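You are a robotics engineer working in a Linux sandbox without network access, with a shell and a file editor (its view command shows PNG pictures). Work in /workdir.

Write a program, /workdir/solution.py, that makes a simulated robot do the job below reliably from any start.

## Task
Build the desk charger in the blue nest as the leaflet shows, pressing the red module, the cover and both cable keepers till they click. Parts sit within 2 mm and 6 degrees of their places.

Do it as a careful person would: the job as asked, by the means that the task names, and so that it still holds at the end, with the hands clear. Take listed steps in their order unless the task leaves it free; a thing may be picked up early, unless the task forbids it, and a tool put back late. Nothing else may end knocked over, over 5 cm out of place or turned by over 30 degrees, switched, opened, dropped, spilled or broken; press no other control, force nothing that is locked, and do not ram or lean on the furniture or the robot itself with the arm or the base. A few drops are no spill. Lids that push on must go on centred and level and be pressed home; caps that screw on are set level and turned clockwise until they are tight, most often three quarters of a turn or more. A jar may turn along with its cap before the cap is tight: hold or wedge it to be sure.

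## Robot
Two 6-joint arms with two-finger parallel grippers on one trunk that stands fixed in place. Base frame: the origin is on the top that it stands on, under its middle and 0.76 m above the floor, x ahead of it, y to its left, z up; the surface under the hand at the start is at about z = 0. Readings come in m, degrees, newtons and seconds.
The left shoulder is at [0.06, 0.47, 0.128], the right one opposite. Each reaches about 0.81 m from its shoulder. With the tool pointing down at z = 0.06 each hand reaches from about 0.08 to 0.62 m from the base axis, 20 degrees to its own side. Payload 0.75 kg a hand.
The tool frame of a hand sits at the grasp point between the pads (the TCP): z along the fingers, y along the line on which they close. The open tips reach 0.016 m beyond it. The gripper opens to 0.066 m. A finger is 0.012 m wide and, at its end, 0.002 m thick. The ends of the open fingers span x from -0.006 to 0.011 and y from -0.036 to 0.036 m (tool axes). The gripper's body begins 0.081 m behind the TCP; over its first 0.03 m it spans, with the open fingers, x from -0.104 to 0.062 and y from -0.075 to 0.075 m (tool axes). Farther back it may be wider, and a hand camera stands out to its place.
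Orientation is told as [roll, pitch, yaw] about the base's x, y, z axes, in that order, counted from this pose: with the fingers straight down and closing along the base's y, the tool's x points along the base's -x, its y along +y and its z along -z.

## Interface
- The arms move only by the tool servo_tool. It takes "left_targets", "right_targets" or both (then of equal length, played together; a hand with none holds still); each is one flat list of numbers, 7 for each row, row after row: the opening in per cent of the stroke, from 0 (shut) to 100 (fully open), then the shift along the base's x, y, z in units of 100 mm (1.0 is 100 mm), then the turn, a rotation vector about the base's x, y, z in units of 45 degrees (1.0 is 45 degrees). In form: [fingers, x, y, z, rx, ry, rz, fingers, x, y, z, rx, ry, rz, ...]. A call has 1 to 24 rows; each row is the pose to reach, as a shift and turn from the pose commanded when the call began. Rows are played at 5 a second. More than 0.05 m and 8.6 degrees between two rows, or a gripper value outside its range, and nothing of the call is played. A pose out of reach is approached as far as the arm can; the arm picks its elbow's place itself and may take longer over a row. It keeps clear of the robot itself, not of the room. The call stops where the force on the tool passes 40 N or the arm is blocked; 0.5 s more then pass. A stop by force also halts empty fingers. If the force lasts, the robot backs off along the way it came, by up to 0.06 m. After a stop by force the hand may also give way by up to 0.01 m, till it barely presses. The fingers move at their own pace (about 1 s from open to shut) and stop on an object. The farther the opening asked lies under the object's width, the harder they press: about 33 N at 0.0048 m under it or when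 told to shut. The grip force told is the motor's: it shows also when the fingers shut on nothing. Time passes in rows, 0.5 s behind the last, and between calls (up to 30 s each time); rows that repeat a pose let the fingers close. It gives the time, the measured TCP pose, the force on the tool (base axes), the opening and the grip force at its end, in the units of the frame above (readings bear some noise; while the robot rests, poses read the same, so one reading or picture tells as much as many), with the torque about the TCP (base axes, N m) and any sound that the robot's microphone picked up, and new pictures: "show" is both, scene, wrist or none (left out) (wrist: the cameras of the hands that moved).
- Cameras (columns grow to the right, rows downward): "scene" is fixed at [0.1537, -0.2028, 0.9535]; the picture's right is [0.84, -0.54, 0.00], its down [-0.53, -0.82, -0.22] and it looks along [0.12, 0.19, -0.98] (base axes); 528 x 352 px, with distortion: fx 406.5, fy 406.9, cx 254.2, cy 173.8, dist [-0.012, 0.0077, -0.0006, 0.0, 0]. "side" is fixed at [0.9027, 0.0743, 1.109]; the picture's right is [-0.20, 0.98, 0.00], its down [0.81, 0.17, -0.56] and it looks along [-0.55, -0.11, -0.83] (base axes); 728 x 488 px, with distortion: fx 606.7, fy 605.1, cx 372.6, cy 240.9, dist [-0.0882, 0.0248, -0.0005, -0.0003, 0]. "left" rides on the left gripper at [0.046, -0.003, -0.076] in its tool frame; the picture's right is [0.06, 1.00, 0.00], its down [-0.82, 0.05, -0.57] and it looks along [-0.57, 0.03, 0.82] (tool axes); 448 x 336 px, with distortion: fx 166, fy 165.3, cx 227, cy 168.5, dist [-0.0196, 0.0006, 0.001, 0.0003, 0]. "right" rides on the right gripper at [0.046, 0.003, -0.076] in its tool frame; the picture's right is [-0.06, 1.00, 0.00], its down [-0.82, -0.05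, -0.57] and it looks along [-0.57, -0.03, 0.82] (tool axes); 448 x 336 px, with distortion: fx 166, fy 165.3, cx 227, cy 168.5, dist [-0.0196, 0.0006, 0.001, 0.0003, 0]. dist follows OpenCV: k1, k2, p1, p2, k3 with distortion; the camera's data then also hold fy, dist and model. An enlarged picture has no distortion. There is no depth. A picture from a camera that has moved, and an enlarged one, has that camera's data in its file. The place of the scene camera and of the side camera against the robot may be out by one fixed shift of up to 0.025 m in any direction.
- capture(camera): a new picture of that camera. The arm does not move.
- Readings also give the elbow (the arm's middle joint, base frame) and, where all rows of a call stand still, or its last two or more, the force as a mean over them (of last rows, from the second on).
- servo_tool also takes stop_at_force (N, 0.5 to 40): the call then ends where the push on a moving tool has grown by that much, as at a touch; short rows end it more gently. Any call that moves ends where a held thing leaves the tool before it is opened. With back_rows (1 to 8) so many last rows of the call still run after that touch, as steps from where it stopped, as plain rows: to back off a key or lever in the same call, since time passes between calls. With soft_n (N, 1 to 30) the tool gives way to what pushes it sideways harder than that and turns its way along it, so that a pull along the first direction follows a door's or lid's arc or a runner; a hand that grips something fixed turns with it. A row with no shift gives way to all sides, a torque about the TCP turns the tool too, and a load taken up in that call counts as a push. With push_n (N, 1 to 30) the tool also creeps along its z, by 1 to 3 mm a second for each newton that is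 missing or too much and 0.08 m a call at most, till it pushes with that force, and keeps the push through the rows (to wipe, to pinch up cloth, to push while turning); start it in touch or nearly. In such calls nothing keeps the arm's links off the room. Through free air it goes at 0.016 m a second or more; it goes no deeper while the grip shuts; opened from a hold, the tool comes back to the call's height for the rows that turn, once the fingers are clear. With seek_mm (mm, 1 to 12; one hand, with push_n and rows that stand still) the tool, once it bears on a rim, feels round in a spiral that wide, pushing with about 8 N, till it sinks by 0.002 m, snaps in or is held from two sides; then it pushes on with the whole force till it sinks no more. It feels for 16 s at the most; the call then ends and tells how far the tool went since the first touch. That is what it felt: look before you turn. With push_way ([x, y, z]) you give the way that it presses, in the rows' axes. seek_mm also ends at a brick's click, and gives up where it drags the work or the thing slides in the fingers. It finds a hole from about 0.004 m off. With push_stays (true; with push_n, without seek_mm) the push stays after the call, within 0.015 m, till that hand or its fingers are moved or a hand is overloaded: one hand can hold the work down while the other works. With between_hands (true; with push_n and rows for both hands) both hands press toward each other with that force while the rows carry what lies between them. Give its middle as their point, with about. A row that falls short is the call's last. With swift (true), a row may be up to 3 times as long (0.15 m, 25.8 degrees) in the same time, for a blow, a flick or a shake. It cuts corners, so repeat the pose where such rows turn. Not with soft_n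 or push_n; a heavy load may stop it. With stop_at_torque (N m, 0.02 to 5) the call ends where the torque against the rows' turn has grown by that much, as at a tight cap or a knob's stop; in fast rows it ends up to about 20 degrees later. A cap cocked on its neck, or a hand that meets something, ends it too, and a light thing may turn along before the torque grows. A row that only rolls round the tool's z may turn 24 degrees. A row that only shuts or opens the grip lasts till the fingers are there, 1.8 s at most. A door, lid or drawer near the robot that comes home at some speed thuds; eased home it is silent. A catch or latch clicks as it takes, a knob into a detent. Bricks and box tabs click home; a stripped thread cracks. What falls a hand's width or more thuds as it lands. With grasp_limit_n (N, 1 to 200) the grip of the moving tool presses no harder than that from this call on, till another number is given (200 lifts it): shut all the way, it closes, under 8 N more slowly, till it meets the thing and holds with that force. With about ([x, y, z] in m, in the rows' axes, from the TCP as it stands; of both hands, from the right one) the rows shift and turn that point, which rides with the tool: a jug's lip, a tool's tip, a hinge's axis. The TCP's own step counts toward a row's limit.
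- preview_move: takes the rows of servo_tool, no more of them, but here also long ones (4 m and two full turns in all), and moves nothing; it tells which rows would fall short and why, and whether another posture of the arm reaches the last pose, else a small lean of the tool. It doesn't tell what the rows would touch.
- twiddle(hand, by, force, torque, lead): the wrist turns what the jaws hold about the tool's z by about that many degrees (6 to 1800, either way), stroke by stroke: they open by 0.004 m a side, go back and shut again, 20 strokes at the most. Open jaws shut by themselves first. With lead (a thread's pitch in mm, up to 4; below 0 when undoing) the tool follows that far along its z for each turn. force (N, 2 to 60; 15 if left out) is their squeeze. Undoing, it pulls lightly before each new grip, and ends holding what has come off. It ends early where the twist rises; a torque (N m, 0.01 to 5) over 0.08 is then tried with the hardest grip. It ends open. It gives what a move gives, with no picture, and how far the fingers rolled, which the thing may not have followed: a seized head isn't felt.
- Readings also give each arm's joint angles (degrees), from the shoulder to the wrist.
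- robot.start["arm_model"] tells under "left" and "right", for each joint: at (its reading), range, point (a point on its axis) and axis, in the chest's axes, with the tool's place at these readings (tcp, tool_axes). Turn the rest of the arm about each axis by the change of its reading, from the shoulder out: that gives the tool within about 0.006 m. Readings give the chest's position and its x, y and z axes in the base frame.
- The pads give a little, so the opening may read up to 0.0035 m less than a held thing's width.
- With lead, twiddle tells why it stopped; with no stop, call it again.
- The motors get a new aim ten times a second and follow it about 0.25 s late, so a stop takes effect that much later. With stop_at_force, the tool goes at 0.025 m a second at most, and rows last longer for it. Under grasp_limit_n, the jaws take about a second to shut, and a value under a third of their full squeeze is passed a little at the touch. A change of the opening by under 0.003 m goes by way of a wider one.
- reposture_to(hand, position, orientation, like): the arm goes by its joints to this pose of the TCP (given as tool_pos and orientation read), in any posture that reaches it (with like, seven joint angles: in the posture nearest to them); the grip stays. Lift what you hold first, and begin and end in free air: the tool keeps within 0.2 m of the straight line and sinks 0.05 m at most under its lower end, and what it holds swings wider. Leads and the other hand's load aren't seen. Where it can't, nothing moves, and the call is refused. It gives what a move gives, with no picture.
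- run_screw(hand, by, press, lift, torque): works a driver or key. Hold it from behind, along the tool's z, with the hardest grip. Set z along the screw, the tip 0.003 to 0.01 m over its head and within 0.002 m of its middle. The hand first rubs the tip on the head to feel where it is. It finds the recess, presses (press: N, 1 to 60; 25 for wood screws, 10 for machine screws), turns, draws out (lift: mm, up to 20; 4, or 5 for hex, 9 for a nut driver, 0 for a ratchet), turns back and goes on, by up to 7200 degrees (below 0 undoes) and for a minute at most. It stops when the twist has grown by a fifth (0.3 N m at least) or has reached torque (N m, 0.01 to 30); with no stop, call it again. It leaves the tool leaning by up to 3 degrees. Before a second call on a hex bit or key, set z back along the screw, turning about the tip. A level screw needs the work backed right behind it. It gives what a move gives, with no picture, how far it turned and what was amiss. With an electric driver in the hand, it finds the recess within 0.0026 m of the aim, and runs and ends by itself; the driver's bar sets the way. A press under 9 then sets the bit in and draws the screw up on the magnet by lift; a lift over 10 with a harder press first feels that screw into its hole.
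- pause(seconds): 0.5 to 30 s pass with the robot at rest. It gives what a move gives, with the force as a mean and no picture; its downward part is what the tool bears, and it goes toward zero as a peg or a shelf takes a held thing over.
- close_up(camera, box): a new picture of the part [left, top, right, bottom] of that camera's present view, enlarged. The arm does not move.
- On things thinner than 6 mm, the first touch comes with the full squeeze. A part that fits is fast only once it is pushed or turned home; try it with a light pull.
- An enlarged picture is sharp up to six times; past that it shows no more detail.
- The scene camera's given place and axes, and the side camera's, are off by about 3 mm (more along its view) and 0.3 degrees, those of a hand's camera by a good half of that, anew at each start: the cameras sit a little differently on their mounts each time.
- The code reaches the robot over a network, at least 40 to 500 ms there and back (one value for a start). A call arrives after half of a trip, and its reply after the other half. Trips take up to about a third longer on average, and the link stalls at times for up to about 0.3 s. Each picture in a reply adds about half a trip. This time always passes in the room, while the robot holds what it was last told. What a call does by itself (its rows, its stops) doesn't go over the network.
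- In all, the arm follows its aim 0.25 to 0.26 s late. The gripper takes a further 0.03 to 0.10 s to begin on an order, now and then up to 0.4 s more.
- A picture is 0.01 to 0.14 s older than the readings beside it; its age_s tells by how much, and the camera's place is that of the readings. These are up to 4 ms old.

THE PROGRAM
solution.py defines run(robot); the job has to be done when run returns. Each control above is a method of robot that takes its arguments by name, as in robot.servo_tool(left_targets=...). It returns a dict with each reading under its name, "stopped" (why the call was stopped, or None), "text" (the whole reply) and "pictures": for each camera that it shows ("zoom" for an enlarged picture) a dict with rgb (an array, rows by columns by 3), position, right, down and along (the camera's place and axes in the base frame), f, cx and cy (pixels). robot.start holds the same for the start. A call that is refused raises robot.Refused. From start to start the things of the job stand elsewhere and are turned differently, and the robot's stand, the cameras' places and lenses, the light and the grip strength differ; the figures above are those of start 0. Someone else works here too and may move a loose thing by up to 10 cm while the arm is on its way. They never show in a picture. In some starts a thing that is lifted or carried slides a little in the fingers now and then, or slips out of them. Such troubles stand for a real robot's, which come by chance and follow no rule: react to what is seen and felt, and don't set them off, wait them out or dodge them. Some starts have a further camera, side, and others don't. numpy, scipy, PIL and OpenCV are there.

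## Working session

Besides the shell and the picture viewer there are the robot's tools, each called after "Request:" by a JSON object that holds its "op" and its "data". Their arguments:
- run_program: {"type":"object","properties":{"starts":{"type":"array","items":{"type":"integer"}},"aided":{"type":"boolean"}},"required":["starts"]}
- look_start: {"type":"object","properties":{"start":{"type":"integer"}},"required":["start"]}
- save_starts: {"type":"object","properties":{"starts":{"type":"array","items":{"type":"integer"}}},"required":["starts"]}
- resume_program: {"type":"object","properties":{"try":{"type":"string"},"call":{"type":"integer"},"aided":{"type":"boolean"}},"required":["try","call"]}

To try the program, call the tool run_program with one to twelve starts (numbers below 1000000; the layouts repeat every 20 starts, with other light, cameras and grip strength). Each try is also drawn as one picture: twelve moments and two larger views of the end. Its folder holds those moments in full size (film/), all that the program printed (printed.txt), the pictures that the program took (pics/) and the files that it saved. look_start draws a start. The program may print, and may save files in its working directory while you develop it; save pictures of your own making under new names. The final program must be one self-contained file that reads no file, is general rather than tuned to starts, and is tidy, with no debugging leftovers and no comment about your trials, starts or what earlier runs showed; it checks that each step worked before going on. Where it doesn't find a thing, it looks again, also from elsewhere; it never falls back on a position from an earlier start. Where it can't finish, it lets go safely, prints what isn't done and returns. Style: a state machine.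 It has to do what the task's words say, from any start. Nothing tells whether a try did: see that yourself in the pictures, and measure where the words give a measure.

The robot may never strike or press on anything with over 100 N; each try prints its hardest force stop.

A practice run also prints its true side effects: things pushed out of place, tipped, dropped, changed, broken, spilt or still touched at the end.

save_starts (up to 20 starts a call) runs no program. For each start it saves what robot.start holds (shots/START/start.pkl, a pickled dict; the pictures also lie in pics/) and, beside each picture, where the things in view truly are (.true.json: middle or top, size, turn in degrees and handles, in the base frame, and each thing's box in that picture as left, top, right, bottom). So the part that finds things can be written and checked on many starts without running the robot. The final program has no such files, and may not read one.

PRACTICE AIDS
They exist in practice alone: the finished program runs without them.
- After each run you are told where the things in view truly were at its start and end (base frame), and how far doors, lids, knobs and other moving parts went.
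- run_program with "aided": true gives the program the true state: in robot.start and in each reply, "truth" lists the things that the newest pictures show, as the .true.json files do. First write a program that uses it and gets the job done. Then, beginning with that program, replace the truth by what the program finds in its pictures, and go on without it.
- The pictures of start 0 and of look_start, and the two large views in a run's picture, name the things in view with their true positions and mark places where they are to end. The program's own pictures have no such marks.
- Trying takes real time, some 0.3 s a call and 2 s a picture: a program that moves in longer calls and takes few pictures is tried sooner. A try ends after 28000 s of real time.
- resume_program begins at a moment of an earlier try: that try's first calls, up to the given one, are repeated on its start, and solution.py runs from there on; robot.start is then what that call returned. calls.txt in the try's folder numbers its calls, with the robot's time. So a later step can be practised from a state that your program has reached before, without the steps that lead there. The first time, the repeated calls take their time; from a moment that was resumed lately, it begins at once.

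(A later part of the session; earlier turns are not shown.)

```bash
cd /workdir; cat src/k_job.py
```

```text
# ---------------------------------------------------------------- the job

class Pecks:
    """Chooses where to try a hole next, from where the part has landed in vain."""

    GRID = np.stack(np.mgrid[-3:3.01:0.15, -3:3.01:0.15], -1)

    def __init__(self):
        self.odds, self.count = np.exp(-np.linalg.norm(self.GRID, axis=2) / 0.45), 0
        self.drift = np.zeros(2)

    def wish(self):
        chance = cv2.GaussianBlur(self.odds, (0, 0), 3)
        return self.GRID[np.unravel_index(chance.argmax(), chance.shape)]

    def aim(self):
        """Where to aim, given how the arm has drifted on its way down."""
        return np.r_[self.wish() - self.drift, 0]

    def missed(self, landing):
        self.count += 1
        self.drift += np.clip(landing[:2] - self.wish(), -2, 2) / min(self.count + 1, 4)
        self.odds *= 1 - 0.8 * np.exp(-(np.abs(self.GRID - landing[:2]).max(2) / 0.55) ** 4)


class Job:
    """The state machine. Each state is a method that returns the next one."""

    SQUEEZE, MOST_TROUBLES, MOST_PICKS = 28, 10, 14

    def __init__(self, robot):
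        self.bench = Bench(robot)
        self.part = self.plan = self.origin = self.pecks = None
        self.troubles, self.picks = collections.Counter(), collections.Counter()
        self.spoilt, self.clicked, self.looks, self.shaken = [], set(), 0, False
        self.reach, self.trust = 14, 0.0
        self.state = self.withdraw

    def run(self):
        while self.state:
            try:
                self.state = self.state()
            except Trouble as trouble:
                print(f'{self.step.name}: {trouble}')
                self.troubles[self.step.name] += 1
                self.state = self.after_trouble()

    def after_trouble(self):
        if self.state in (self.give_up, self.finish):
            return self.report
        if self.troubles[self.step.name] > self.MOST_TROUBLES:
            return self.give_up
        return self.state if self.state in (self.withdraw, self.survey) else self.recover

    @property
    def left(self):
        return [step for step in STEPS if step.name not in self.bench.fitted]

    @property
    def step(self):
        return (self.left or STEPS[-1:])[0]

    def base(self, step):
        return self.bench.fitted.get(step.base, self.bench.nest)

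    def seats(self, step, ways_round=NEST.twins):
        base = self.base(step)
        return [base.pose @ twin @ step.seat for twin in (ways_round if base.kind is NEST else [np.eye(4)])]

    def seat(self, step=None, part=None):
        """The part's seat, turned as near to the part as it may be."""
        step, part = step or self.step, part or self.part
        T = self.plan.goal if part.holder and self.plan.final else part.pose
        return min((twin_near(step.kind, seat, T) for seat in self.seats(step)), key=lambda seat: angle(seat @ inv(T)))

    def misfit(self, step=None, part=None):
        """The step from the seat to the part, in the seat's axes."""
        part = part or self.part
        seat, middle = self.seat(step, part), shift(*part.kind.model.middle)
        return both(seat).T @ gap(part.pose @ middle, seat @ middle)

    def sits(self, step=None, part=None, high=0.0):
        """Whether the part is believed to be in its seat, or at most that much over it."""
        part = part or self.part
        misfit = self.misfit(step, part) / (2 if part in self.clicked else 1)
        misfit[2] -= np.clip(misfit[2], 0, high)
        return np.linalg.norm(misfit[:3]) < 1.8 and np.linalg.norm(misfit[3:5 if part.kind is GUIDE else 6]) < 5.5

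    def tool_for(self, T):
        """The tool's pose that puts the held part at T."""
        return T @ inv(self.part.local)

    def withdraw(self):
        """Takes both arms out of the fixed cameras' view."""
        for arm in self.bench.arms:
            arm.anchor()
            if abs(arm.joints[0]) < 140:
                arm.follow([arm.joints - (0, 4, 0, 0, 0, 0), arm.folded(max(abs(arm.joints[0]), 50)), arm.folded(150)])
        return self.survey

    def survey(self):
        bench = self.bench
        camera = bench.overheads[self.troubles[self.step.name] % len(bench.overheads)]
        view = camera.panorama(bench.robot, WORK_AREA, 1.5)
        bench.find_fixtures(view)
        view = bench.balance(view)
        bench.use(bench.nearest_arm(bench.nest.middle))
        bench.scan(view)
        return self.find

    def find(self):
        """Measures the next part with the hand's camera."""
        bench, step = self.bench, self.step
        rivals = [part for part in bench.loose() if part.kind is step.kind]
        if not rivals:
            return self.search
        self.part = part = self.part if self.part in rivals else rivals[0]
        place, reach, trust = part.middle, self.reach, self.trust
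        self.reach, self.trust = 14, 0.0
        bench.use(bench.nearest_arm(place))
        if not bench.locate(part, place, reach, trust):
            part.local = shift(*(place - part.middle)) @ part.local
            bench.refute(part)
            return self.search
        self.looks = 0
        if self.sits(high=step.proud):
            return self.press if step.press and part not in self.clicked else self.accept
        return self.choose

    def search(self):
        """Looks for the next part from one more place."""
        bench, number = self.bench, self.looks
        self.looks += 1
        if number == 2:
            part = next(part for part in bench.missing if part.kind is self.step.kind)
            bench.enter(part, part.kind.resting(np.eye(3), bench.nest.middle, NEST_FLOOR), bench.nest)
            self.part, self.reach = part, 65
            return self.find
        view = bench.overview(max(number - 2, 0) if number > 1 else 0)
        if view is None:
            self.looks = 0
            self.troubles[self.step.name] += 4
            raise Trouble('it is nowhere to be seen')
        if view.source in bench.overheads:
            bench.find_nest(view, 160)
        bench.scan(view)
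        return self.find

    def choose(self):
        bench, part, step = self.bench, self.part, self.step

        def penalties(arm, tools):
            cost = np.full(len(tools), 0.0 if arm is bench.arm else 0.4)
            for tool in self.spoilt:
                cost += 1.5 * (np.linalg.norm(tools[:, :3, :3] - tool[:3, :3], axis=(1, 2)) < 0.5)
            return cost

        self.picks[step.name] += 1
        if self.picks[step.name] > self.MOST_PICKS:
            return self.give_up
        room = bench.room(without=part)
        seats = self.seats(step, self.handy_ways_round() if step.kind is HOUSING else None)
        for _ in range(4):  # a flat part may lie in one of the tray's shallow pockets
            self.plan = plan_transfer(bench.arms, part.kind, part.pose, seats, room, penalties)
            if self.plan:
                bench.use(self.plan.arm)
                return self.pick
            room.lower(1.2)
        raise Trouble('there is no way to take hold of it')

    def handy_ways_round(self):
        """The ways round in the nest that leave the hand most room to bring the module in."""
        bench, costs = self.bench, []
        module = next((part for part in bench.loose() if part.kind is MODULE), None)
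        if module is None:
            return NEST.twins
        for twin in NEST.twins:
            built = {'nest': Thing(NEST, bench.nest.pose @ twin)}
            for step in itertools.takewhile(lambda step: step.kind is not MODULE, STEPS):
                built[step.name] = Thing(step.kind, built[step.base].pose @ step.seat)
            gone = [thing.kind for thing in built.values()] + [MODULE]
            room = Room(bench.tray, [*built.values()] + [part for part in bench.loose() if part.kind not in gone], bench.clutter)
            seats = [built[step.base].pose @ step.seat for step in STEPS if step.kind is MODULE]
            plan = plan_transfer(bench.arms, MODULE, module.pose, seats, room)
            costs.append(plan.cost if plan else np.inf)
        return [twin for twin, cost in zip(NEST.twins, costs) if cost <= min(costs) + 0.1]

    def pick(self):
        bench, part, plan = self.bench, self.part, self.plan
        arm, size = bench.arm, part.kind.model.size

        def above(height):
            tool = part.pose @ plan.grip
            return shift(*unit(Z - tool[2, 1] * tool[:3, 1]) * height) @ tool

        arm.opening = min(plan.width + PICK_SPARE, Arm.STROKE)
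        bench.go(above(32))
        if not bench.track(bench.picture(part.middle, 1.1 * size + 12), part, sliding(2, 3)):
            raise Trouble('it is no longer where it was seen')
        self.origin = part.pose
        self.spoilt.append(above(0))
        for height, stride, tolerance in ((16, 5, (1.5, 1.5, 3)), (0, 3, (1.2, 1.2, 0.7))):
            arm.glide(above(height), stride)
            arm.settle(above(height), tolerance, 3)
            if np.linalg.norm(gap(above(height), arm.pose)[:3]) > 4.5:
                raise Trouble('something is in the way of the fingers')
        arm.grip(0, grasp_limit_n=self.SQUEEZE)
        if not -4 < arm.width - plan.width < 2.5:
            if arm.width < 1.5:
                bench.refute(part)
            arm.grip(plan.width + PICK_SPARE)
            raise Trouble('the fingers did not close on it as planned')
        bench.belief.hand(part, arm)
        self.clicked.discard(part)
        self.centre_in_pads(np.array([0.4, 2, 0.3, 4, 1.5, 4]))
        arm.glide(raised(arm.pose, 12), 4, free=False)
        arm.glide(raised(arm.pose, 22))
        self.check_hold(bench.picture(part.middle, 1.1 * size + 10))
        self.spoilt.pop()
        return self.carry

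    def centre_in_pads(self, slack):
        """Takes in that the pads have moved the part by about the slack, and hold it square between them."""
        part, belief = self.part, self.bench.belief
        belief.loosen([part], slack)
        closing = part.local[:3, :3] @ self.plan.grip[:3, 1]
        grip = self.plan.grip[:3, 3] + self.plan.grip[:3, :3] @ TIP
        R = aligning(closing, Y) @ part.local[:3, :3]
        square = pose(R, apply(part.local, grip) * (1, 0, 1) - R @ grip)
        belief.assume(part, Thing(None, np.eye(4), part.holder), part.holder.pose @ square, (ANY, 0.25, ANY, 1.5, ANY, 1.0))

    def holding(self):
        return bool(self.part and self.part.holder) and self.bench.arm.width > self.plan.width - 5

    def check_hold(self, view):
        if not self.holding():
            raise Trouble('it has slipped out of the fingers')
        if not self.bench.track(view, self.part, np.array([2, 0.2, 3.5, 1.2, 4.5, 1.2]), need=0.35):
            raise Trouble('it is not in the fingers as it should be')

    def hover(self):
        """How high over its seat the part is brought; a large one goes higher, to be clear of what lies beside the nest."""
        return max(self.step.sink + 26, (64 - self.seat()[2, 3]) * (self.step.kind in SHELLS))

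    def carry(self):
        self.pecks = Pecks()
        self.bench.go(self.tool_for(raised(self.seat(), self.hover()) if self.plan.final else raised(self.plan.goal, 26)))
        return self.align if self.plan.final else self.put_down

    def put_down(self):
        bench, part, goal = self.bench, self.part, self.plan.goal
        try:
            self.check_hold(bench.picture(part.middle, 1.1 * part.kind.model.size + 10))
        except Trouble:
            if not self.holding():
                raise
        bench.arm.glide(self.tool_for(raised(goal, 4)), 5, free=False)
        bench.arm.glide(self.tool_for(raised(goal, -1)), 1.5, free=False)
        self.let_go(PICK_SPARE)
        self.reach, self.trust = 18, 0.17
        return self.review if self.shaken else self.find

    def let_go(self, spare):
        bench, arm = self.bench, self.bench.arm
        bench.belief.hand(self.part, None)
        arm.grip(self.plan.width + spare)
        arm.glide(raised(arm.pose, 12), 3, free=False)
        arm.glide(raised(arm.pose, 16))

    def look_at_seat(self, margin):
        """Measures the held part and the work in one picture, and tells if the work was seen."""
        model, seat = self.part.kind.model, self.seat()
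        view = self.bench.picture((self.part.middle + apply(seat, model.middle)) / 2, max(0.9 * model.size, 45) + margin)
        self.check_hold(view)
        return self.bench.track_work(view)

    def align(self):
        """Brings the part close over its seat. A large one hides that, so it is first held to either side."""
        arm, sink, large, seen = self.bench.arm, self.step.sink, self.step.kind in SHELLS, False
        for aside in (0, 50, -50) if large else (0,):
            over = self.tool_for(self.seat() @ shift(0, aside, self.hover()))
            if np.linalg.norm(gap(over, arm.pose)[:3]) > 8 and np.isfinite(arm.strain(over)):
                arm.glide(over, 15)
            seen |= self.look_at_seat(85)
        if seen:
            if large:
                arm.glide(self.tool_for(raised(self.seat(), self.hover() - 6)), 10)
            arm.glide(self.tool_for(raised(self.seat(), sink + 4)), 5)
            if self.look_at_seat(40) or large:
                return self.insert
        raise Trouble('its place is not where it was')

    def insert(self):
        """Lowers the part once, and pushes it home if it goes in."""
        bench, step, arm, pecks = self.bench, self.step, self.bench.arm, self.pecks
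        clicks = bench.robot.clicks

        def over_seat(height):
            return self.tool_for(self.seat() @ shift(*pecks.aim() + height * Z))

        arm.glide(over_seat(step.sink + 2.5), 2, free=False)
        arm.settle(over_seat(step.sink + 2.5), (0.6, 0.6, 1.5), 1)
        arm.glide(over_seat(step.sink - 3.5), 1, free=False)
        if step.kind is COVER:
            self.rub(clicks)
        if not self.holding():
            raise Trouble('it has slipped out of the fingers')
        landing = self.misfit()
        entered = landing[2] < step.sink - 1.2 or bench.robot.clicks > clicks
        if entered:
            arm.glide(self.tool_for(raised(self.seat(), -1)), 1.5, free=False)
            for force in (3, 6) if step.press else (3,):
                if bench.robot.clicks == clicks:
                    arm.bear_down(force)
        if step.press and bench.robot.clicks > clicks:
            self.clicked.add(self.part)
            self.let_go(SEAT_SPARE)
            return self.check
        pecks.missed(landing)
        if entered or step.kind is COVER or pecks.count % 3 == 0:
            bench.belief.loosen([self.part], np.array([0.2, 0.1, 0.4, 0.5, 1, 0.5]))
            bench.shake_work()
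            self.look_at_seat(40)
            misfit = self.misfit()
            if misfit[2] < max(step.proud / 2, 1.2) and np.linalg.norm(misfit[:2]) < 3:
                self.let_go(SEAT_SPARE)
                return self.check
        if pecks.count >= 24:
            self.spoilt.append(self.origin @ self.plan.grip)
            raise Trouble('it does not go in')
        if pecks.count % 6:
            return self.insert
        arm.glide(raised(arm.pose, 12), 3, free=False)
        return self.align

    def rub(self, clicks):
        """Works the cover to and fro on top of the blocks, so that its end walls drop into their grooves."""
        arm, wish, drift = self.bench.arm, self.pecks.wish(), np.zeros(2)
        phases = np.linspace(0, 2 * np.pi, 19)[1:]
        for sweep in (0.7, -1.5, 1.5, -2.2):
            height = self.misfit()[2]
            if self.bench.robot.clicks > clicks or height < 0.5 or not self.holding():
                return
            middle = self.seat() @ shift(*wish - drift, height)
            way = [self.tool_for(middle @ shift(sweep * np.sin(phase), 0, 0) @ turn(Z, 3 * np.sin(3 * phase))) for phase in phases]
            arm.follow(arm.aim(np.array(way)), False, 5)
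            drift += 0.6 * np.clip(self.misfit()[:2] - wish, -2, 2)

    def press(self):
        """Pushes the part with the shut fingers till it clicks."""
        bench, arm, part = self.bench, self.bench.arm, self.part
        self.picks[self.step.name] += 1
        point, clicks = apply(part.pose, self.step.press), bench.robot.clicks
        heading, leans = np.degrees(np.arctan2(*(point - arm.shoulder)[1::-1])), np.repeat((0, 8, 16, 24), 2)
        R = np.array([rot(Z * heading) @ rot(Y * -lean) @ rot(Z * (yaw_of(part.pose) - heading + 90 + 180 * k)) @ DOWN
                      for k, lean in enumerate(leans)])
        tools = pose(R, point - R @ TIP)
        tool = tools[(arm.strain(tools) + (leans / 16) ** 2 + np.abs(arm.aim(tools) - arm.joints)[:, 5] / 400).argmin()]
        arm.opening = 0
        bench.go(raised(tool, 15))
        arm.glide(raised(tool, 3), 4)
        arm.settle(raised(tool, 3), (0.6, 0.6, 1.5), 2)
        arm.glide(raised(tool, -2), 1.5, free=False)
        for force in (5, 10, 16, 22, 28):
            if bench.robot.clicks > clicks or arm.bear_down(force):
                break
        if bench.robot.clicks > clicks:
            self.clicked.add(part)
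        arm.glide(raised(tool, 8), 3, free=False)
        arm.opening = Arm.STROKE
        arm.glide(raised(tool, 30))
        self.measure()
        if not self.sits() or (part not in self.clicked and self.misfit()[2] > 0.7):
            return self.choose
        return self.accept

    def measure(self):
        """Measures the part against the work from two sides."""
        bench, part, views, seen = self.bench, self.part, [], []
        bench.belief.loosen([part], spread(0.7, 1.5))
        bench.shake_work()
        for _ in range(2):
            views.append(bench.view_of(part.middle, 125 + 0.4 * part.kind.model.size, max(part.kind.model.size, 50) + 35, views))
            if not bench.track_work(views[-1]):
                raise Trouble('the work is not where it was')
            seen.append(bench.track(views[-1], part, spread(1.5, 4), need=0.35))
        if not any(seen):
            raise Trouble('it is not where it was let go')

    def check(self):
        step = self.step
        self.measure()
        if step.press and self.part not in self.clicked and self.sits(high=step.proud):
            return self.press
        if not self.sits():
            raise Trouble('it does not sit in its place')
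        return self.accept

    def accept(self):
        bench, step = self.bench, self.step
        bench.belief.assume(self.part, self.base(step), self.seat(), (0.5, 0.5, 0.3, 0.5, 0.5, 10 if step.kind is GUIDE else 1))
        bench.fitted[step.name] = self.part
        self.part, self.spoilt = None, []
        return self.inspect if self.step.kind is COVER or not self.left else self.find

    def inspect(self):
        """Makes sure that the fitted parts which can be seen still sit in their places."""
        bench, views, missed = self.bench, [], collections.Counter()
        shut = 'top cover' in bench.fitted
        doubtful = [step for step in STEPS if step.name in bench.fitted and (step.kind in (COVER, KEEPER) or not shut)]
        while doubtful and len(views) < 3:
            views.append(bench.view_of(bench.nest.middle + 20 * Z, 150, 140, views))
            for step in list(doubtful) if bench.track_work(views[-1]) else ():
                part = bench.fitted[step.name]
                if bench.showing(views[-1], part) > 1.5 * part.kind.model.size:
                    if bench.track(views[-1], part, spread(0.5, 1.5), need=0.3) and self.sits(step, part):
                        doubtful.remove(step)
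                    missed[step.name] += 1
        for step in [step for step in doubtful if missed[step.name] > 1][:1]:
            print(f'{step.name}: it may have come loose')
            self.troubles[step.name] += 1
            if self.troubles[step.name] <= 3 and not any(other.base == step.name for other in STEPS if other.name in bench.fitted):
                self.part = bench.fitted.pop(step.name)
        return self.find if self.left else self.finish

    def recover(self):
        """Lifts the hand clear; what it still holds goes back to where it came from."""
        bench, arm, part = self.bench, self.bench.arm, self.part
        self.shaken = True
        if part and part.holder and not self.holding():
            bench.belief.hand(part, None)
            part.local = part.kind.resting(part.local[:3, :3], part.middle, float(bench.room(without=part).height(part.middle)))
            self.reach = 45
        if arm.pose[2, 3] < 110:
            arm.glide(raised(arm.pose, 30), 4, free=False)
        if self.holding():
            self.plan = self.plan._replace(goal=self.origin, final=False)
            return self.carry
        return self.review

    def review(self):
        """Finds the nest and the loose things anew."""
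        bench = self.bench
        view = bench.overview(0)
        bench.find_nest(view, 160)
        bench.scan(view)
        bench.use(bench.nearest_arm(bench.nest.middle))
        bench.find_nest()
        self.shaken = False
        return self.inspect

    def give_up(self):
        if self.holding():
            self.bench.go(self.tool_for(raised(self.origin, 25)))
            self.bench.arm.glide(self.tool_for(self.origin), 3, free=False)
            self.let_go(PICK_SPARE)
        return self.finish

    def finish(self):
        for arm in self.bench.arms:
            self.bench.park(arm)
        return self.report

    def report(self):
        print('Not fitted: ' + ', '.join(step.name for step in self.left) if self.left else 'The charger is built.')


def run(robot):
    Job(robot).run()
```

```bash
cd /workdir; cat src/j_bench.py
```

```text
# ---------------------------------------------------------------- moving and looking

def spread(mm, degrees):
    return np.array([mm] * 3 + [degrees] * 3, float)


def sliding(mm, degrees):
    """The spread of a thing that stays on its level."""
    return np.array([mm, mm, 0.05 * mm, 0.05 * degrees, 0.05 * degrees, degrees])


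def raised(T, height):
    return shift(0, 0, height) @ T


ANY, CLUTTER_TOP = 1e3, 45
WORK_AREA = box((70, 590), (-420, 400), (0,), None).points


class Bench:
    """The robot, and the things on the table as far as they are known."""

    def __init__(self, robot):
        self.robot, self.belief = Link(robot), Belief()
        self.arms = [Arm(self.robot, side) for side in ('left', 'right')]
        for arm in self.arms:
            self.belief.admit(arm, arm.SPREAD)
            self.belief.admit(arm.camera, spread(1.6, 0.2))
        pictures = robot.start['pictures']
        self.overheads = [Camera(name, pictures[name], camera_pose(pictures[name])) for name in ('scene', 'side') if name in pictures]
        for camera in self.overheads:
            self.belief.admit(camera, spread(15, 0.3))
        self.tray, self.nest = Thing(TRAY, np.eye(4)), Thing(NEST, np.eye(4))
        self.parts, self.missing = [], [Thing(step.kind, np.eye(4)) for step in STEPS]
        self.fitted, self.refuted = {}, []
        self.unexplained, self.clutter = None, np.zeros(Room.SHAPE, np.float32)

    def room(self, without=None):
        return Room(self.tray, [t for t in [self.nest] + self.parts if t is not without and not t.holder], self.clutter)

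    def work(self):
        """The nest and what is fitted in it."""
        return [self.nest, *self.fitted.values()]

    def loose(self):
        return [part for part in self.parts if part not in self.work() and not part.holder]

    def go(self, goal):
        """Takes the working arm's tool to a pose in free air."""
        self.travel(self.arm, self.arm.aim(goal))

    def travel(self, arm, joints):
        if arm.adrift:
            arm.anchor()
        load = [apply(t.local, t.kind.model.point[::7]) for t in self.parts if t.holder is arm]
        arm.follow(route(arm, joints, self.room(), *load))

    def park(self, arm):
        if abs(arm.joints[0]) < 140:
            self.travel(arm, arm.folded(150))

    def use(self, arm):
        """Makes this the working arm; the other one gets out of the way."""
        for other in self.arms:
            if other is not arm:
                self.park(other)
        self.arm = arm
        if not arm.calibrated:
            self.calibrate()

    def nearest_arm(self, point):
        """The arm to look at a point with; the working one if it is near enough."""
        return min(self.arms, key=lambda arm: np.linalg.norm((point - arm.shoulder)[:2]) - 70 * (arm is self.arm))

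    def picture(self, point, field):
        arm = self.arm
        picture = arm.camera.close_up(self.robot, point, field)
        arm.note(camera_pose(picture) @ inv(arm.mount))
        self.belief.age(arm)
        return View(picture, arm.camera.pose, arm.camera)

    def view_of(self, point, distance, field, earlier=()):
        """Goes where the hand's camera sees the point, from another side than in the earlier views, and looks."""
        rays = [unit(point - view.camera[:3, 3]) for view in earlier]
        room = self.room()
        for farther in (0, 30, 70):
            tool = vantage(self.arm, point, distance + farther, room, rays)
            if tool is not None:
                self.arm.opening = Arm.STROKE
                self.go(tool)
                return self.picture(point, field)
        raise Trouble('there is no place to look from')

    def shade(self, view, thing):
        """Tells the view where its camera is, and what may stand before the thing."""
        view.refresh()
        eye, middle, arm = view.camera[:3, 3], thing.middle, view.source.holder
        view.blockers = [(f.kind.model, f.pose) for f in arm.fingers()] if arm and thing.kind not in FINGERS.values() else []
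        for other in [self.tray, self.nest] + self.parts:
            share = np.clip((other.middle - eye) @ (middle - eye) / ((middle - eye) @ (middle - eye)), 0, 1)
            distance = np.linalg.norm(eye + share * (middle - eye) - other.middle)
            if other is not thing and distance < (other.kind.model.size + thing.kind.model.size) / 2:
                view.blockers.append((other.kind.model, other.pose))

    def track(self, view, thing, slack=None, need=0.4, along=()):
        """Corrects the belief by a view of a thing, and tells if it was seen.

        It may have moved by about the slack, and then the things in along have moved with it.
        """
        belief, camera, model = self.belief, view.source, thing.kind.model
        need *= thing.kind.contrast
        self.shade(view, thing)

        def sighted(*slack):
            T, support, info = belief.sight(view, camera, thing, *slack)
            return support, T, tempered(info, model, T, view.camera[:3, 3])

        def merit(support, T, info):
            return support - 0.06 - 0.01 * belief.surprise(thing, camera, T, info, slack) ** 2

        found = sighted()
        if slack is not None:
            wider = sighted(slack)
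            if merit(*wider) > found[0]:
                found = wider
        support, T, info = found
        if support < need:
            return False
        if belief.surprise(thing, camera, T, info) > 4.5:
            if slack is None:
                return False
            firm = 4 * np.linalg.inv(belief.doubt(thing, camera, spread(0.05, 0.05)))
            unmoved = fit(model, thing.pose, [view], (1.6, 1.0), (thing.pose, firm))[1]
            if unmoved > merit(*found):
                return unmoved >= need
            belief.loosen(list(dict.fromkeys([thing, *along])), slack)
        belief.relate(thing, camera, T, info)
        return True

    def showing(self, view, thing):
        """The length of the thing's edges that the view shows."""
        self.shade(view, thing)
        contour = Contour(view, thing.kind.model, thing.pose)
        if len(contour.index) <= 5:
            return 0.0
        contour.lay(thing.pose)
        return contour.length

    def track_work(self, view):
        """Corrects the belief about the nest and the large parts in it, and tells if they were seen."""
        lengths = {thing: self.showing(view, thing) for thing in self.work() if thing.kind.model.size > 60}
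        seen = False
        for thing in sorted(lengths, key=lengths.get, reverse=True):
            if lengths[thing] > 90 and not (thing.kind is BOARD and 'top cover' in self.fitted):
                slack = sliding(2, 1.5) if not seen and lengths[thing] > 0.6 * max(lengths.values()) else None
                seen |= (seen or slack is not None) and self.track(view, thing, slack, along=self.work())
        return seen

    def adopt(self, thing, views, sightings):
        """Starts the belief about a thing afresh from its sightings in the latest views."""
        model = thing.kind.model
        thing.local = sightings[-1].T
        self.belief.admit(thing, spread(30, 10))
        for view, seen in zip(views, sightings):
            T, _, info = fit(model, seen.T, [view], (1.0,), (seen.T, np.diag(1 / spread(1, 2) ** 2)))
            info = tempered(info + np.diag(1 / spread(5, 5) ** 2), model, T, view.camera[:3, 3])
            if view is not views[-1]:
                info = np.linalg.solve(np.eye(6) + info @ np.diag(spread(1.2, 0.5) ** 2), info)
            self.belief.relate(thing, view.source, view.source.pose @ inv(views[-1].camera) @ T, info)
        self.ground(thing)

    def ground(self, thing, tolerance=(3.0, 9.0)):
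        """Takes in that a thing lies flat on the table, if it seems to."""
        kind, T = thing.kind, thing.pose
        up = max((twin[:3, :3] @ axis for twin in kind.twins for axis in kind.rests), key=lambda axis: T[2, :3] @ axis)
        if kind is GUIDE and abs(up[2]) < 0.5:
            up = unit(T[2, :3] * (1, 1, 0))
        flat = kind.resting(aligning(T[:3, :3] @ up, Z) @ T[:3, :3], thing.middle, 0)
        miss = gap(flat, T)
        if abs(miss[2]) < tolerance[0] and np.linalg.norm(miss[3:]) < tolerance[1]:
            tilt = 0.03 if kind in (NEST, TRAY) else 2.0 if kind is GUIDE and up[2] > 0.5 else 0.7
            self.belief.assume(thing, WORLD, flat, (ANY, ANY, 0.15, tilt, tilt, ANY))

    def balance(self, view):
        """Learns a camera's colour cast from the grey tray, and returns the view without it."""
        self.shade(view, self.tray)
        top = apply(self.tray.pose, TRAY.model.skin[TRAY.model.skin_normal[:, 2] > 0.9][::20])
        pixels = view.project(top[view.free(top)])[0]
        if len(pixels) < 50:
            return view
        grey = np.median(view.sample(view.rgb, pixels[None])[0], axis=0)
        change = np.clip((0.985, 1, 1.015) * grey[1:2] / grey, 0.9, 1.1).astype(np.float32)
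        view.source.gain = view.source.gain * change
        return View(dict(view.picture, rgb=view.picture['rgb'] * change), view.camera, view.source)

    def calibrate(self):
        """Learns the working arm's errors from views of the nest, the tray and its own fingers."""
        arm, views = self.arm, []
        self.find_nest()
        for finger in arm.fingers():
            views = views or [self.picture(apply(arm.pose, (0, 0, -4)), 76)]
            self.track(views[0], finger, need=0.3)
        for _ in range(3):
            views.append(self.view_of(self.nest.middle, 175, 175, views[1:]))
            if not self.track(views[-1], self.nest, need=0.35):
                self.find_nest()
        view = self.view_of(self.tray.middle, 270, 400)
        self.track(view, self.tray, need=0.3)
        self.balance(view)
        arm.calibrated = True

    def find_nest(self, view=None, reach=125):
        """Finds the nest, by default with the hand's camera, and with it what is fitted in it."""
        nest, belief = self.nest, self.belief
        view = view or self.view_of(nest.middle, 250, 330)
        self.shade(view, nest)
        others = [blocker for blocker in view.blockers if blocker[0] not in [part.kind.model for part in self.work()]]

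        def judged(T):
            view.blockers = others + [(part.kind.model, T @ inv(nest.pose) @ part.pose) for part in self.fitted.values()]
            T, _, info = fit(NEST.model, T, [view], (4, 2.5, 1.6, 1.0), (T, np.diag(1 / spread(5, 2) ** 2)))
            return Sighting(view, NEST.model, T), info

        view.blockers = others
        firmness = (0, 0, 1, 99, 99, 0) if view.source in self.overheads else (0,) * 6
        poses = [s.T for s in recognise(view, NEST, nest.middle, reach, None, firmness)[:3]] + [nest.pose]
        best, info = max((judged(twin_near(NEST, T, nest.pose)) for T in poses), key=lambda rival: rival[0].score)
        if best.support < 0.4 or best.colour < 0.6:
            raise Trouble('the nest is not where it was')
        info = tempered(info, NEST.model, best.T, view.camera[:3, 3])
        if belief.surprise(nest, view.source, best.T, info) > 4.5:
            moved = best.T @ inv(nest.pose)
            for thing in self.work():
                thing.local = moved @ thing.local
            belief.loosen(self.work(), spread(30, 10))
            self.shake_work()
        belief.relate(nest, view.source, best.T, info)
        self.ground(nest, (40, 15))

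    def shake_work(self):
        """Allows that the fitted parts have moved within their play."""
        for first in range(1, min(len(self.work()), 3)):
            self.belief.loosen(self.work()[first:], sliding(0.3, 0.3))

    def locate(self, part, place, reach, trust):
        """Looks at a place from two sides or more, and tells whether the part lies there.

        trust: how much it counts that the part is believed to be turned as it is.
        """
        kind, model = part.kind, part.kind.model
        room, views, rivals = self.room(without=part), [], []
        for count in range(1, 5):
            part.local = shift(*(place - part.middle)) @ part.local
            views.append(self.view_of(place, 125 + 0.45 * model.size, 1.1 * model.size + 2 * reach, views))
            self.shade(views[-1], part)
            fresh = [seen.T for seen in recognise(views[-1], kind, place, reach, room)]
            rivals = weighed(views, kind, fresh[:3] + [rival[-1].T for _, rival in rivals] + fresh[3:], part.pose, trust)
            merit, best = rivals[0] if rivals else (0, [])
            need = max([0.42] + [0.72 * seen.support for seen in best])
            good = [(view, seen) for view, seen in zip(views, best)
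                    if seen.support > need and seen.colour > 0.55 and not room.buries(model, seen.T)]
            if not good or good[-1][0] is not views[-1]:
                if count - len(good) > 1:
                    return False
                continue
            place, reach = apply(best[-1].T, model.middle), 7
            if count == 4 or len(good) > 1 and (len(rivals) < 2 or merit - rivals[1][0] > 0.15):
                self.adopt(part, *zip(*good))
                return True
        return False

    def find_fixtures(self, view):
        """Finds the tray and the nest in a top view."""
        for fixture in (self.tray, self.nest):
            kind = fixture.kind
            view.refresh()
            rivals = [recognise(view.crop(place, kind.model.size + 110), kind, place, 25, None, (0, 0, 0, 99, 99, 0))[0]
                      for place in likely_places(view, kind, 2)]
            best = max(rivals, key=lambda rival: rival.score, default=None)
            if best is None or best.support < 0.35:
                raise Trouble('the tray or the nest is not in sight')
            fixture.local = best.T
            self.belief.admit(fixture, spread(30, 10))
            self.belief.assume(fixture, view.source, best.T, (1.5, 1.5, 4, 0.3, 0.3, 0.3))
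            self.ground(fixture, (60, 15))

    def overview(self, number):
        """A top view: first from each fixed camera, then from a hand over each part of the table; at last None."""
        if number < len(self.overheads):
            for arm in self.arms:
                self.park(arm)
            view = self.overheads[number].panorama(self.robot, WORK_AREA, 1.5)
            self.track(view, self.tray, need=0.3)
            return self.balance(view)
        for x, y in list(itertools.product((480, 350, 220), (-180, 0, 180)))[number - len(self.overheads):]:
            place = np.array([x, self.tray.middle[1] + y, 0])
            self.use(self.nearest_arm(place))
            view = self.view_of(place, 270, 280)
            return top_view([view.picture], view.source, place + box(120, 130, (0,), None).points, 1.5)
        return None

    def lose(self, part):
        self.parts.remove(part)
        self.missing.append(part)

    def refute(self, part):
        """Takes in that the part is not where it seemed to be."""
        self.refuted.append((part.kind, part.middle))
        self.lose(part)

    def judge(self, view, part):
        """How well a view bears out that a part lies near where it is believed to be."""
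        self.shade(view, part)
        near = view.crop(part.middle, part.kind.model.size + 30)
        return Sighting(near, part.kind.model, self.belief.sight(near, view.source, part, sliding(1, 2))[0])

    def scan(self, view):
        """Checks the loose parts that a top view shows, and looks in it for the missing ones."""
        view.refresh()
        for part in self.loose():
            seen = self.judge(view, part)
            if seen.share > 0.7 and (seen.support < 0.3 or seen.colour < 0.4):
                self.lose(part)
        spots = view.on_level(np.moveaxis(np.indices(view.shape[::-1])[::-1], 0, -1), 0)
        strange = foreign(view, self.tray) & (self.room().fence(spots) > 0)
        for thing in [self.nest] + self.parts:
            strange &= ~silhouette(view, apply(thing.pose, thing.kind.model.hull), 3)
        for large in (True, False, False):
            kinds = dict.fromkeys(part.kind for part in self.missing if (part.kind.model.size > 60) == large)
            offers = [offer for kind in kinds for offer in self.offers(view, kind, strange)]
            for _, kind, T in sorted(offers, key=lambda offer: -offer[0]):
                part = next((part for part in self.missing if part.kind is kind), None)
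                hull = apply(T, kind.model.hull)
                if part and not any(self.overlap(other, apply(T, kind.model.middle), kind) for other in self.parts):
                    self.enter(part, T, view.source)
                    strange &= ~silhouette(view, hull, 3)
        if view.source in self.overheads:
            self.unexplained = view, strange
        self.map_clutter()

    def map_clutter(self):
        """Works out how high unknown things may stand, from the patches that nothing explains in the last top view."""
        view, strange = self.unexplained
        view.refresh()
        for part in self.loose():
            strange &= ~silhouette(view, apply(part.pose, part.kind.model.hull), 3)
        patches = cv2.morphologyEx(strange.astype(np.uint8), cv2.MORPH_OPEN, np.ones((7, 7)))
        labels = cv2.connectedComponents(patches)[1]
        bulky = np.isin(labels, labels[cv2.erode(patches, np.ones((15, 15))) > 0]).astype(np.uint8)
        cells = np.float32([(0, 0), (500, 0), (0, 500)])
        self.clutter = np.zeros(Room.SHAPE, np.float32)
        for height in range(3, CLUTTER_TOP + 1, 3):
            pixels = view.project(np.c_[cells[:, ::-1] + Room.CORNER + 0.5, [height] * 3])[0]
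            warp = cv2.getAffineTransform(np.float32(pixels), cells)
            self.clutter[cv2.warpAffine(bulky, warp, Room.SHAPE[::-1]) > 0] = height

    @staticmethod
    def overlap(thing, middle, kind):
        model, local = thing.kind.model, apply(inv(thing.pose), middle)
        return np.linalg.norm(local - np.clip(local, model.low, model.high)) < 0.16 * kind.model.size

    def enter(self, part, T, camera):
        part.local = T
        self.belief.admit(part, spread(30, 10))
        self.belief.assume(part, camera, T, spread(1.5, 4))
        self.missing.remove(part)
        self.parts.append(part)

    def offers(self, view, kind, strange):
        """Scores, with kind and pose, for where a missing part may be among the strange pixels of a top view."""
        size, room, offers = kind.model.size, self.room(), []
        for place in likely_places(view, kind, 7, strange if size < 60 else None):
            self.shade(view, Thing(kind, shift(*(place - kind.model.middle))))
            doubts = sum(other is kind and np.linalg.norm((spot - place)[:2]) < 20 for other, spot in self.refuted)
            for seen in recognise(view.crop(place, size + 40), kind, place, 10, room, (0, 0, 1, 0.2, 0.2, 0))[:2]:
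                inner, near, far = (silhouette(view, apply(seen.T, kind.model.hull), margin) for margin in (-1, 2, 8))
                if seen.support > 0.3 and seen.colour > 0.5:
                    alone = strange[inner].mean() - 1.5 * strange[far & ~near].mean()
                    offers.append((seen.score + 0.4 * alone - 0.25 * doubts, kind, seen.T))
            if len(distinct(kind, [T for score, _, T in offers if score > 0.65], 2)) >= sum(part.kind is kind for part in self.missing):
                break
        return offers
```

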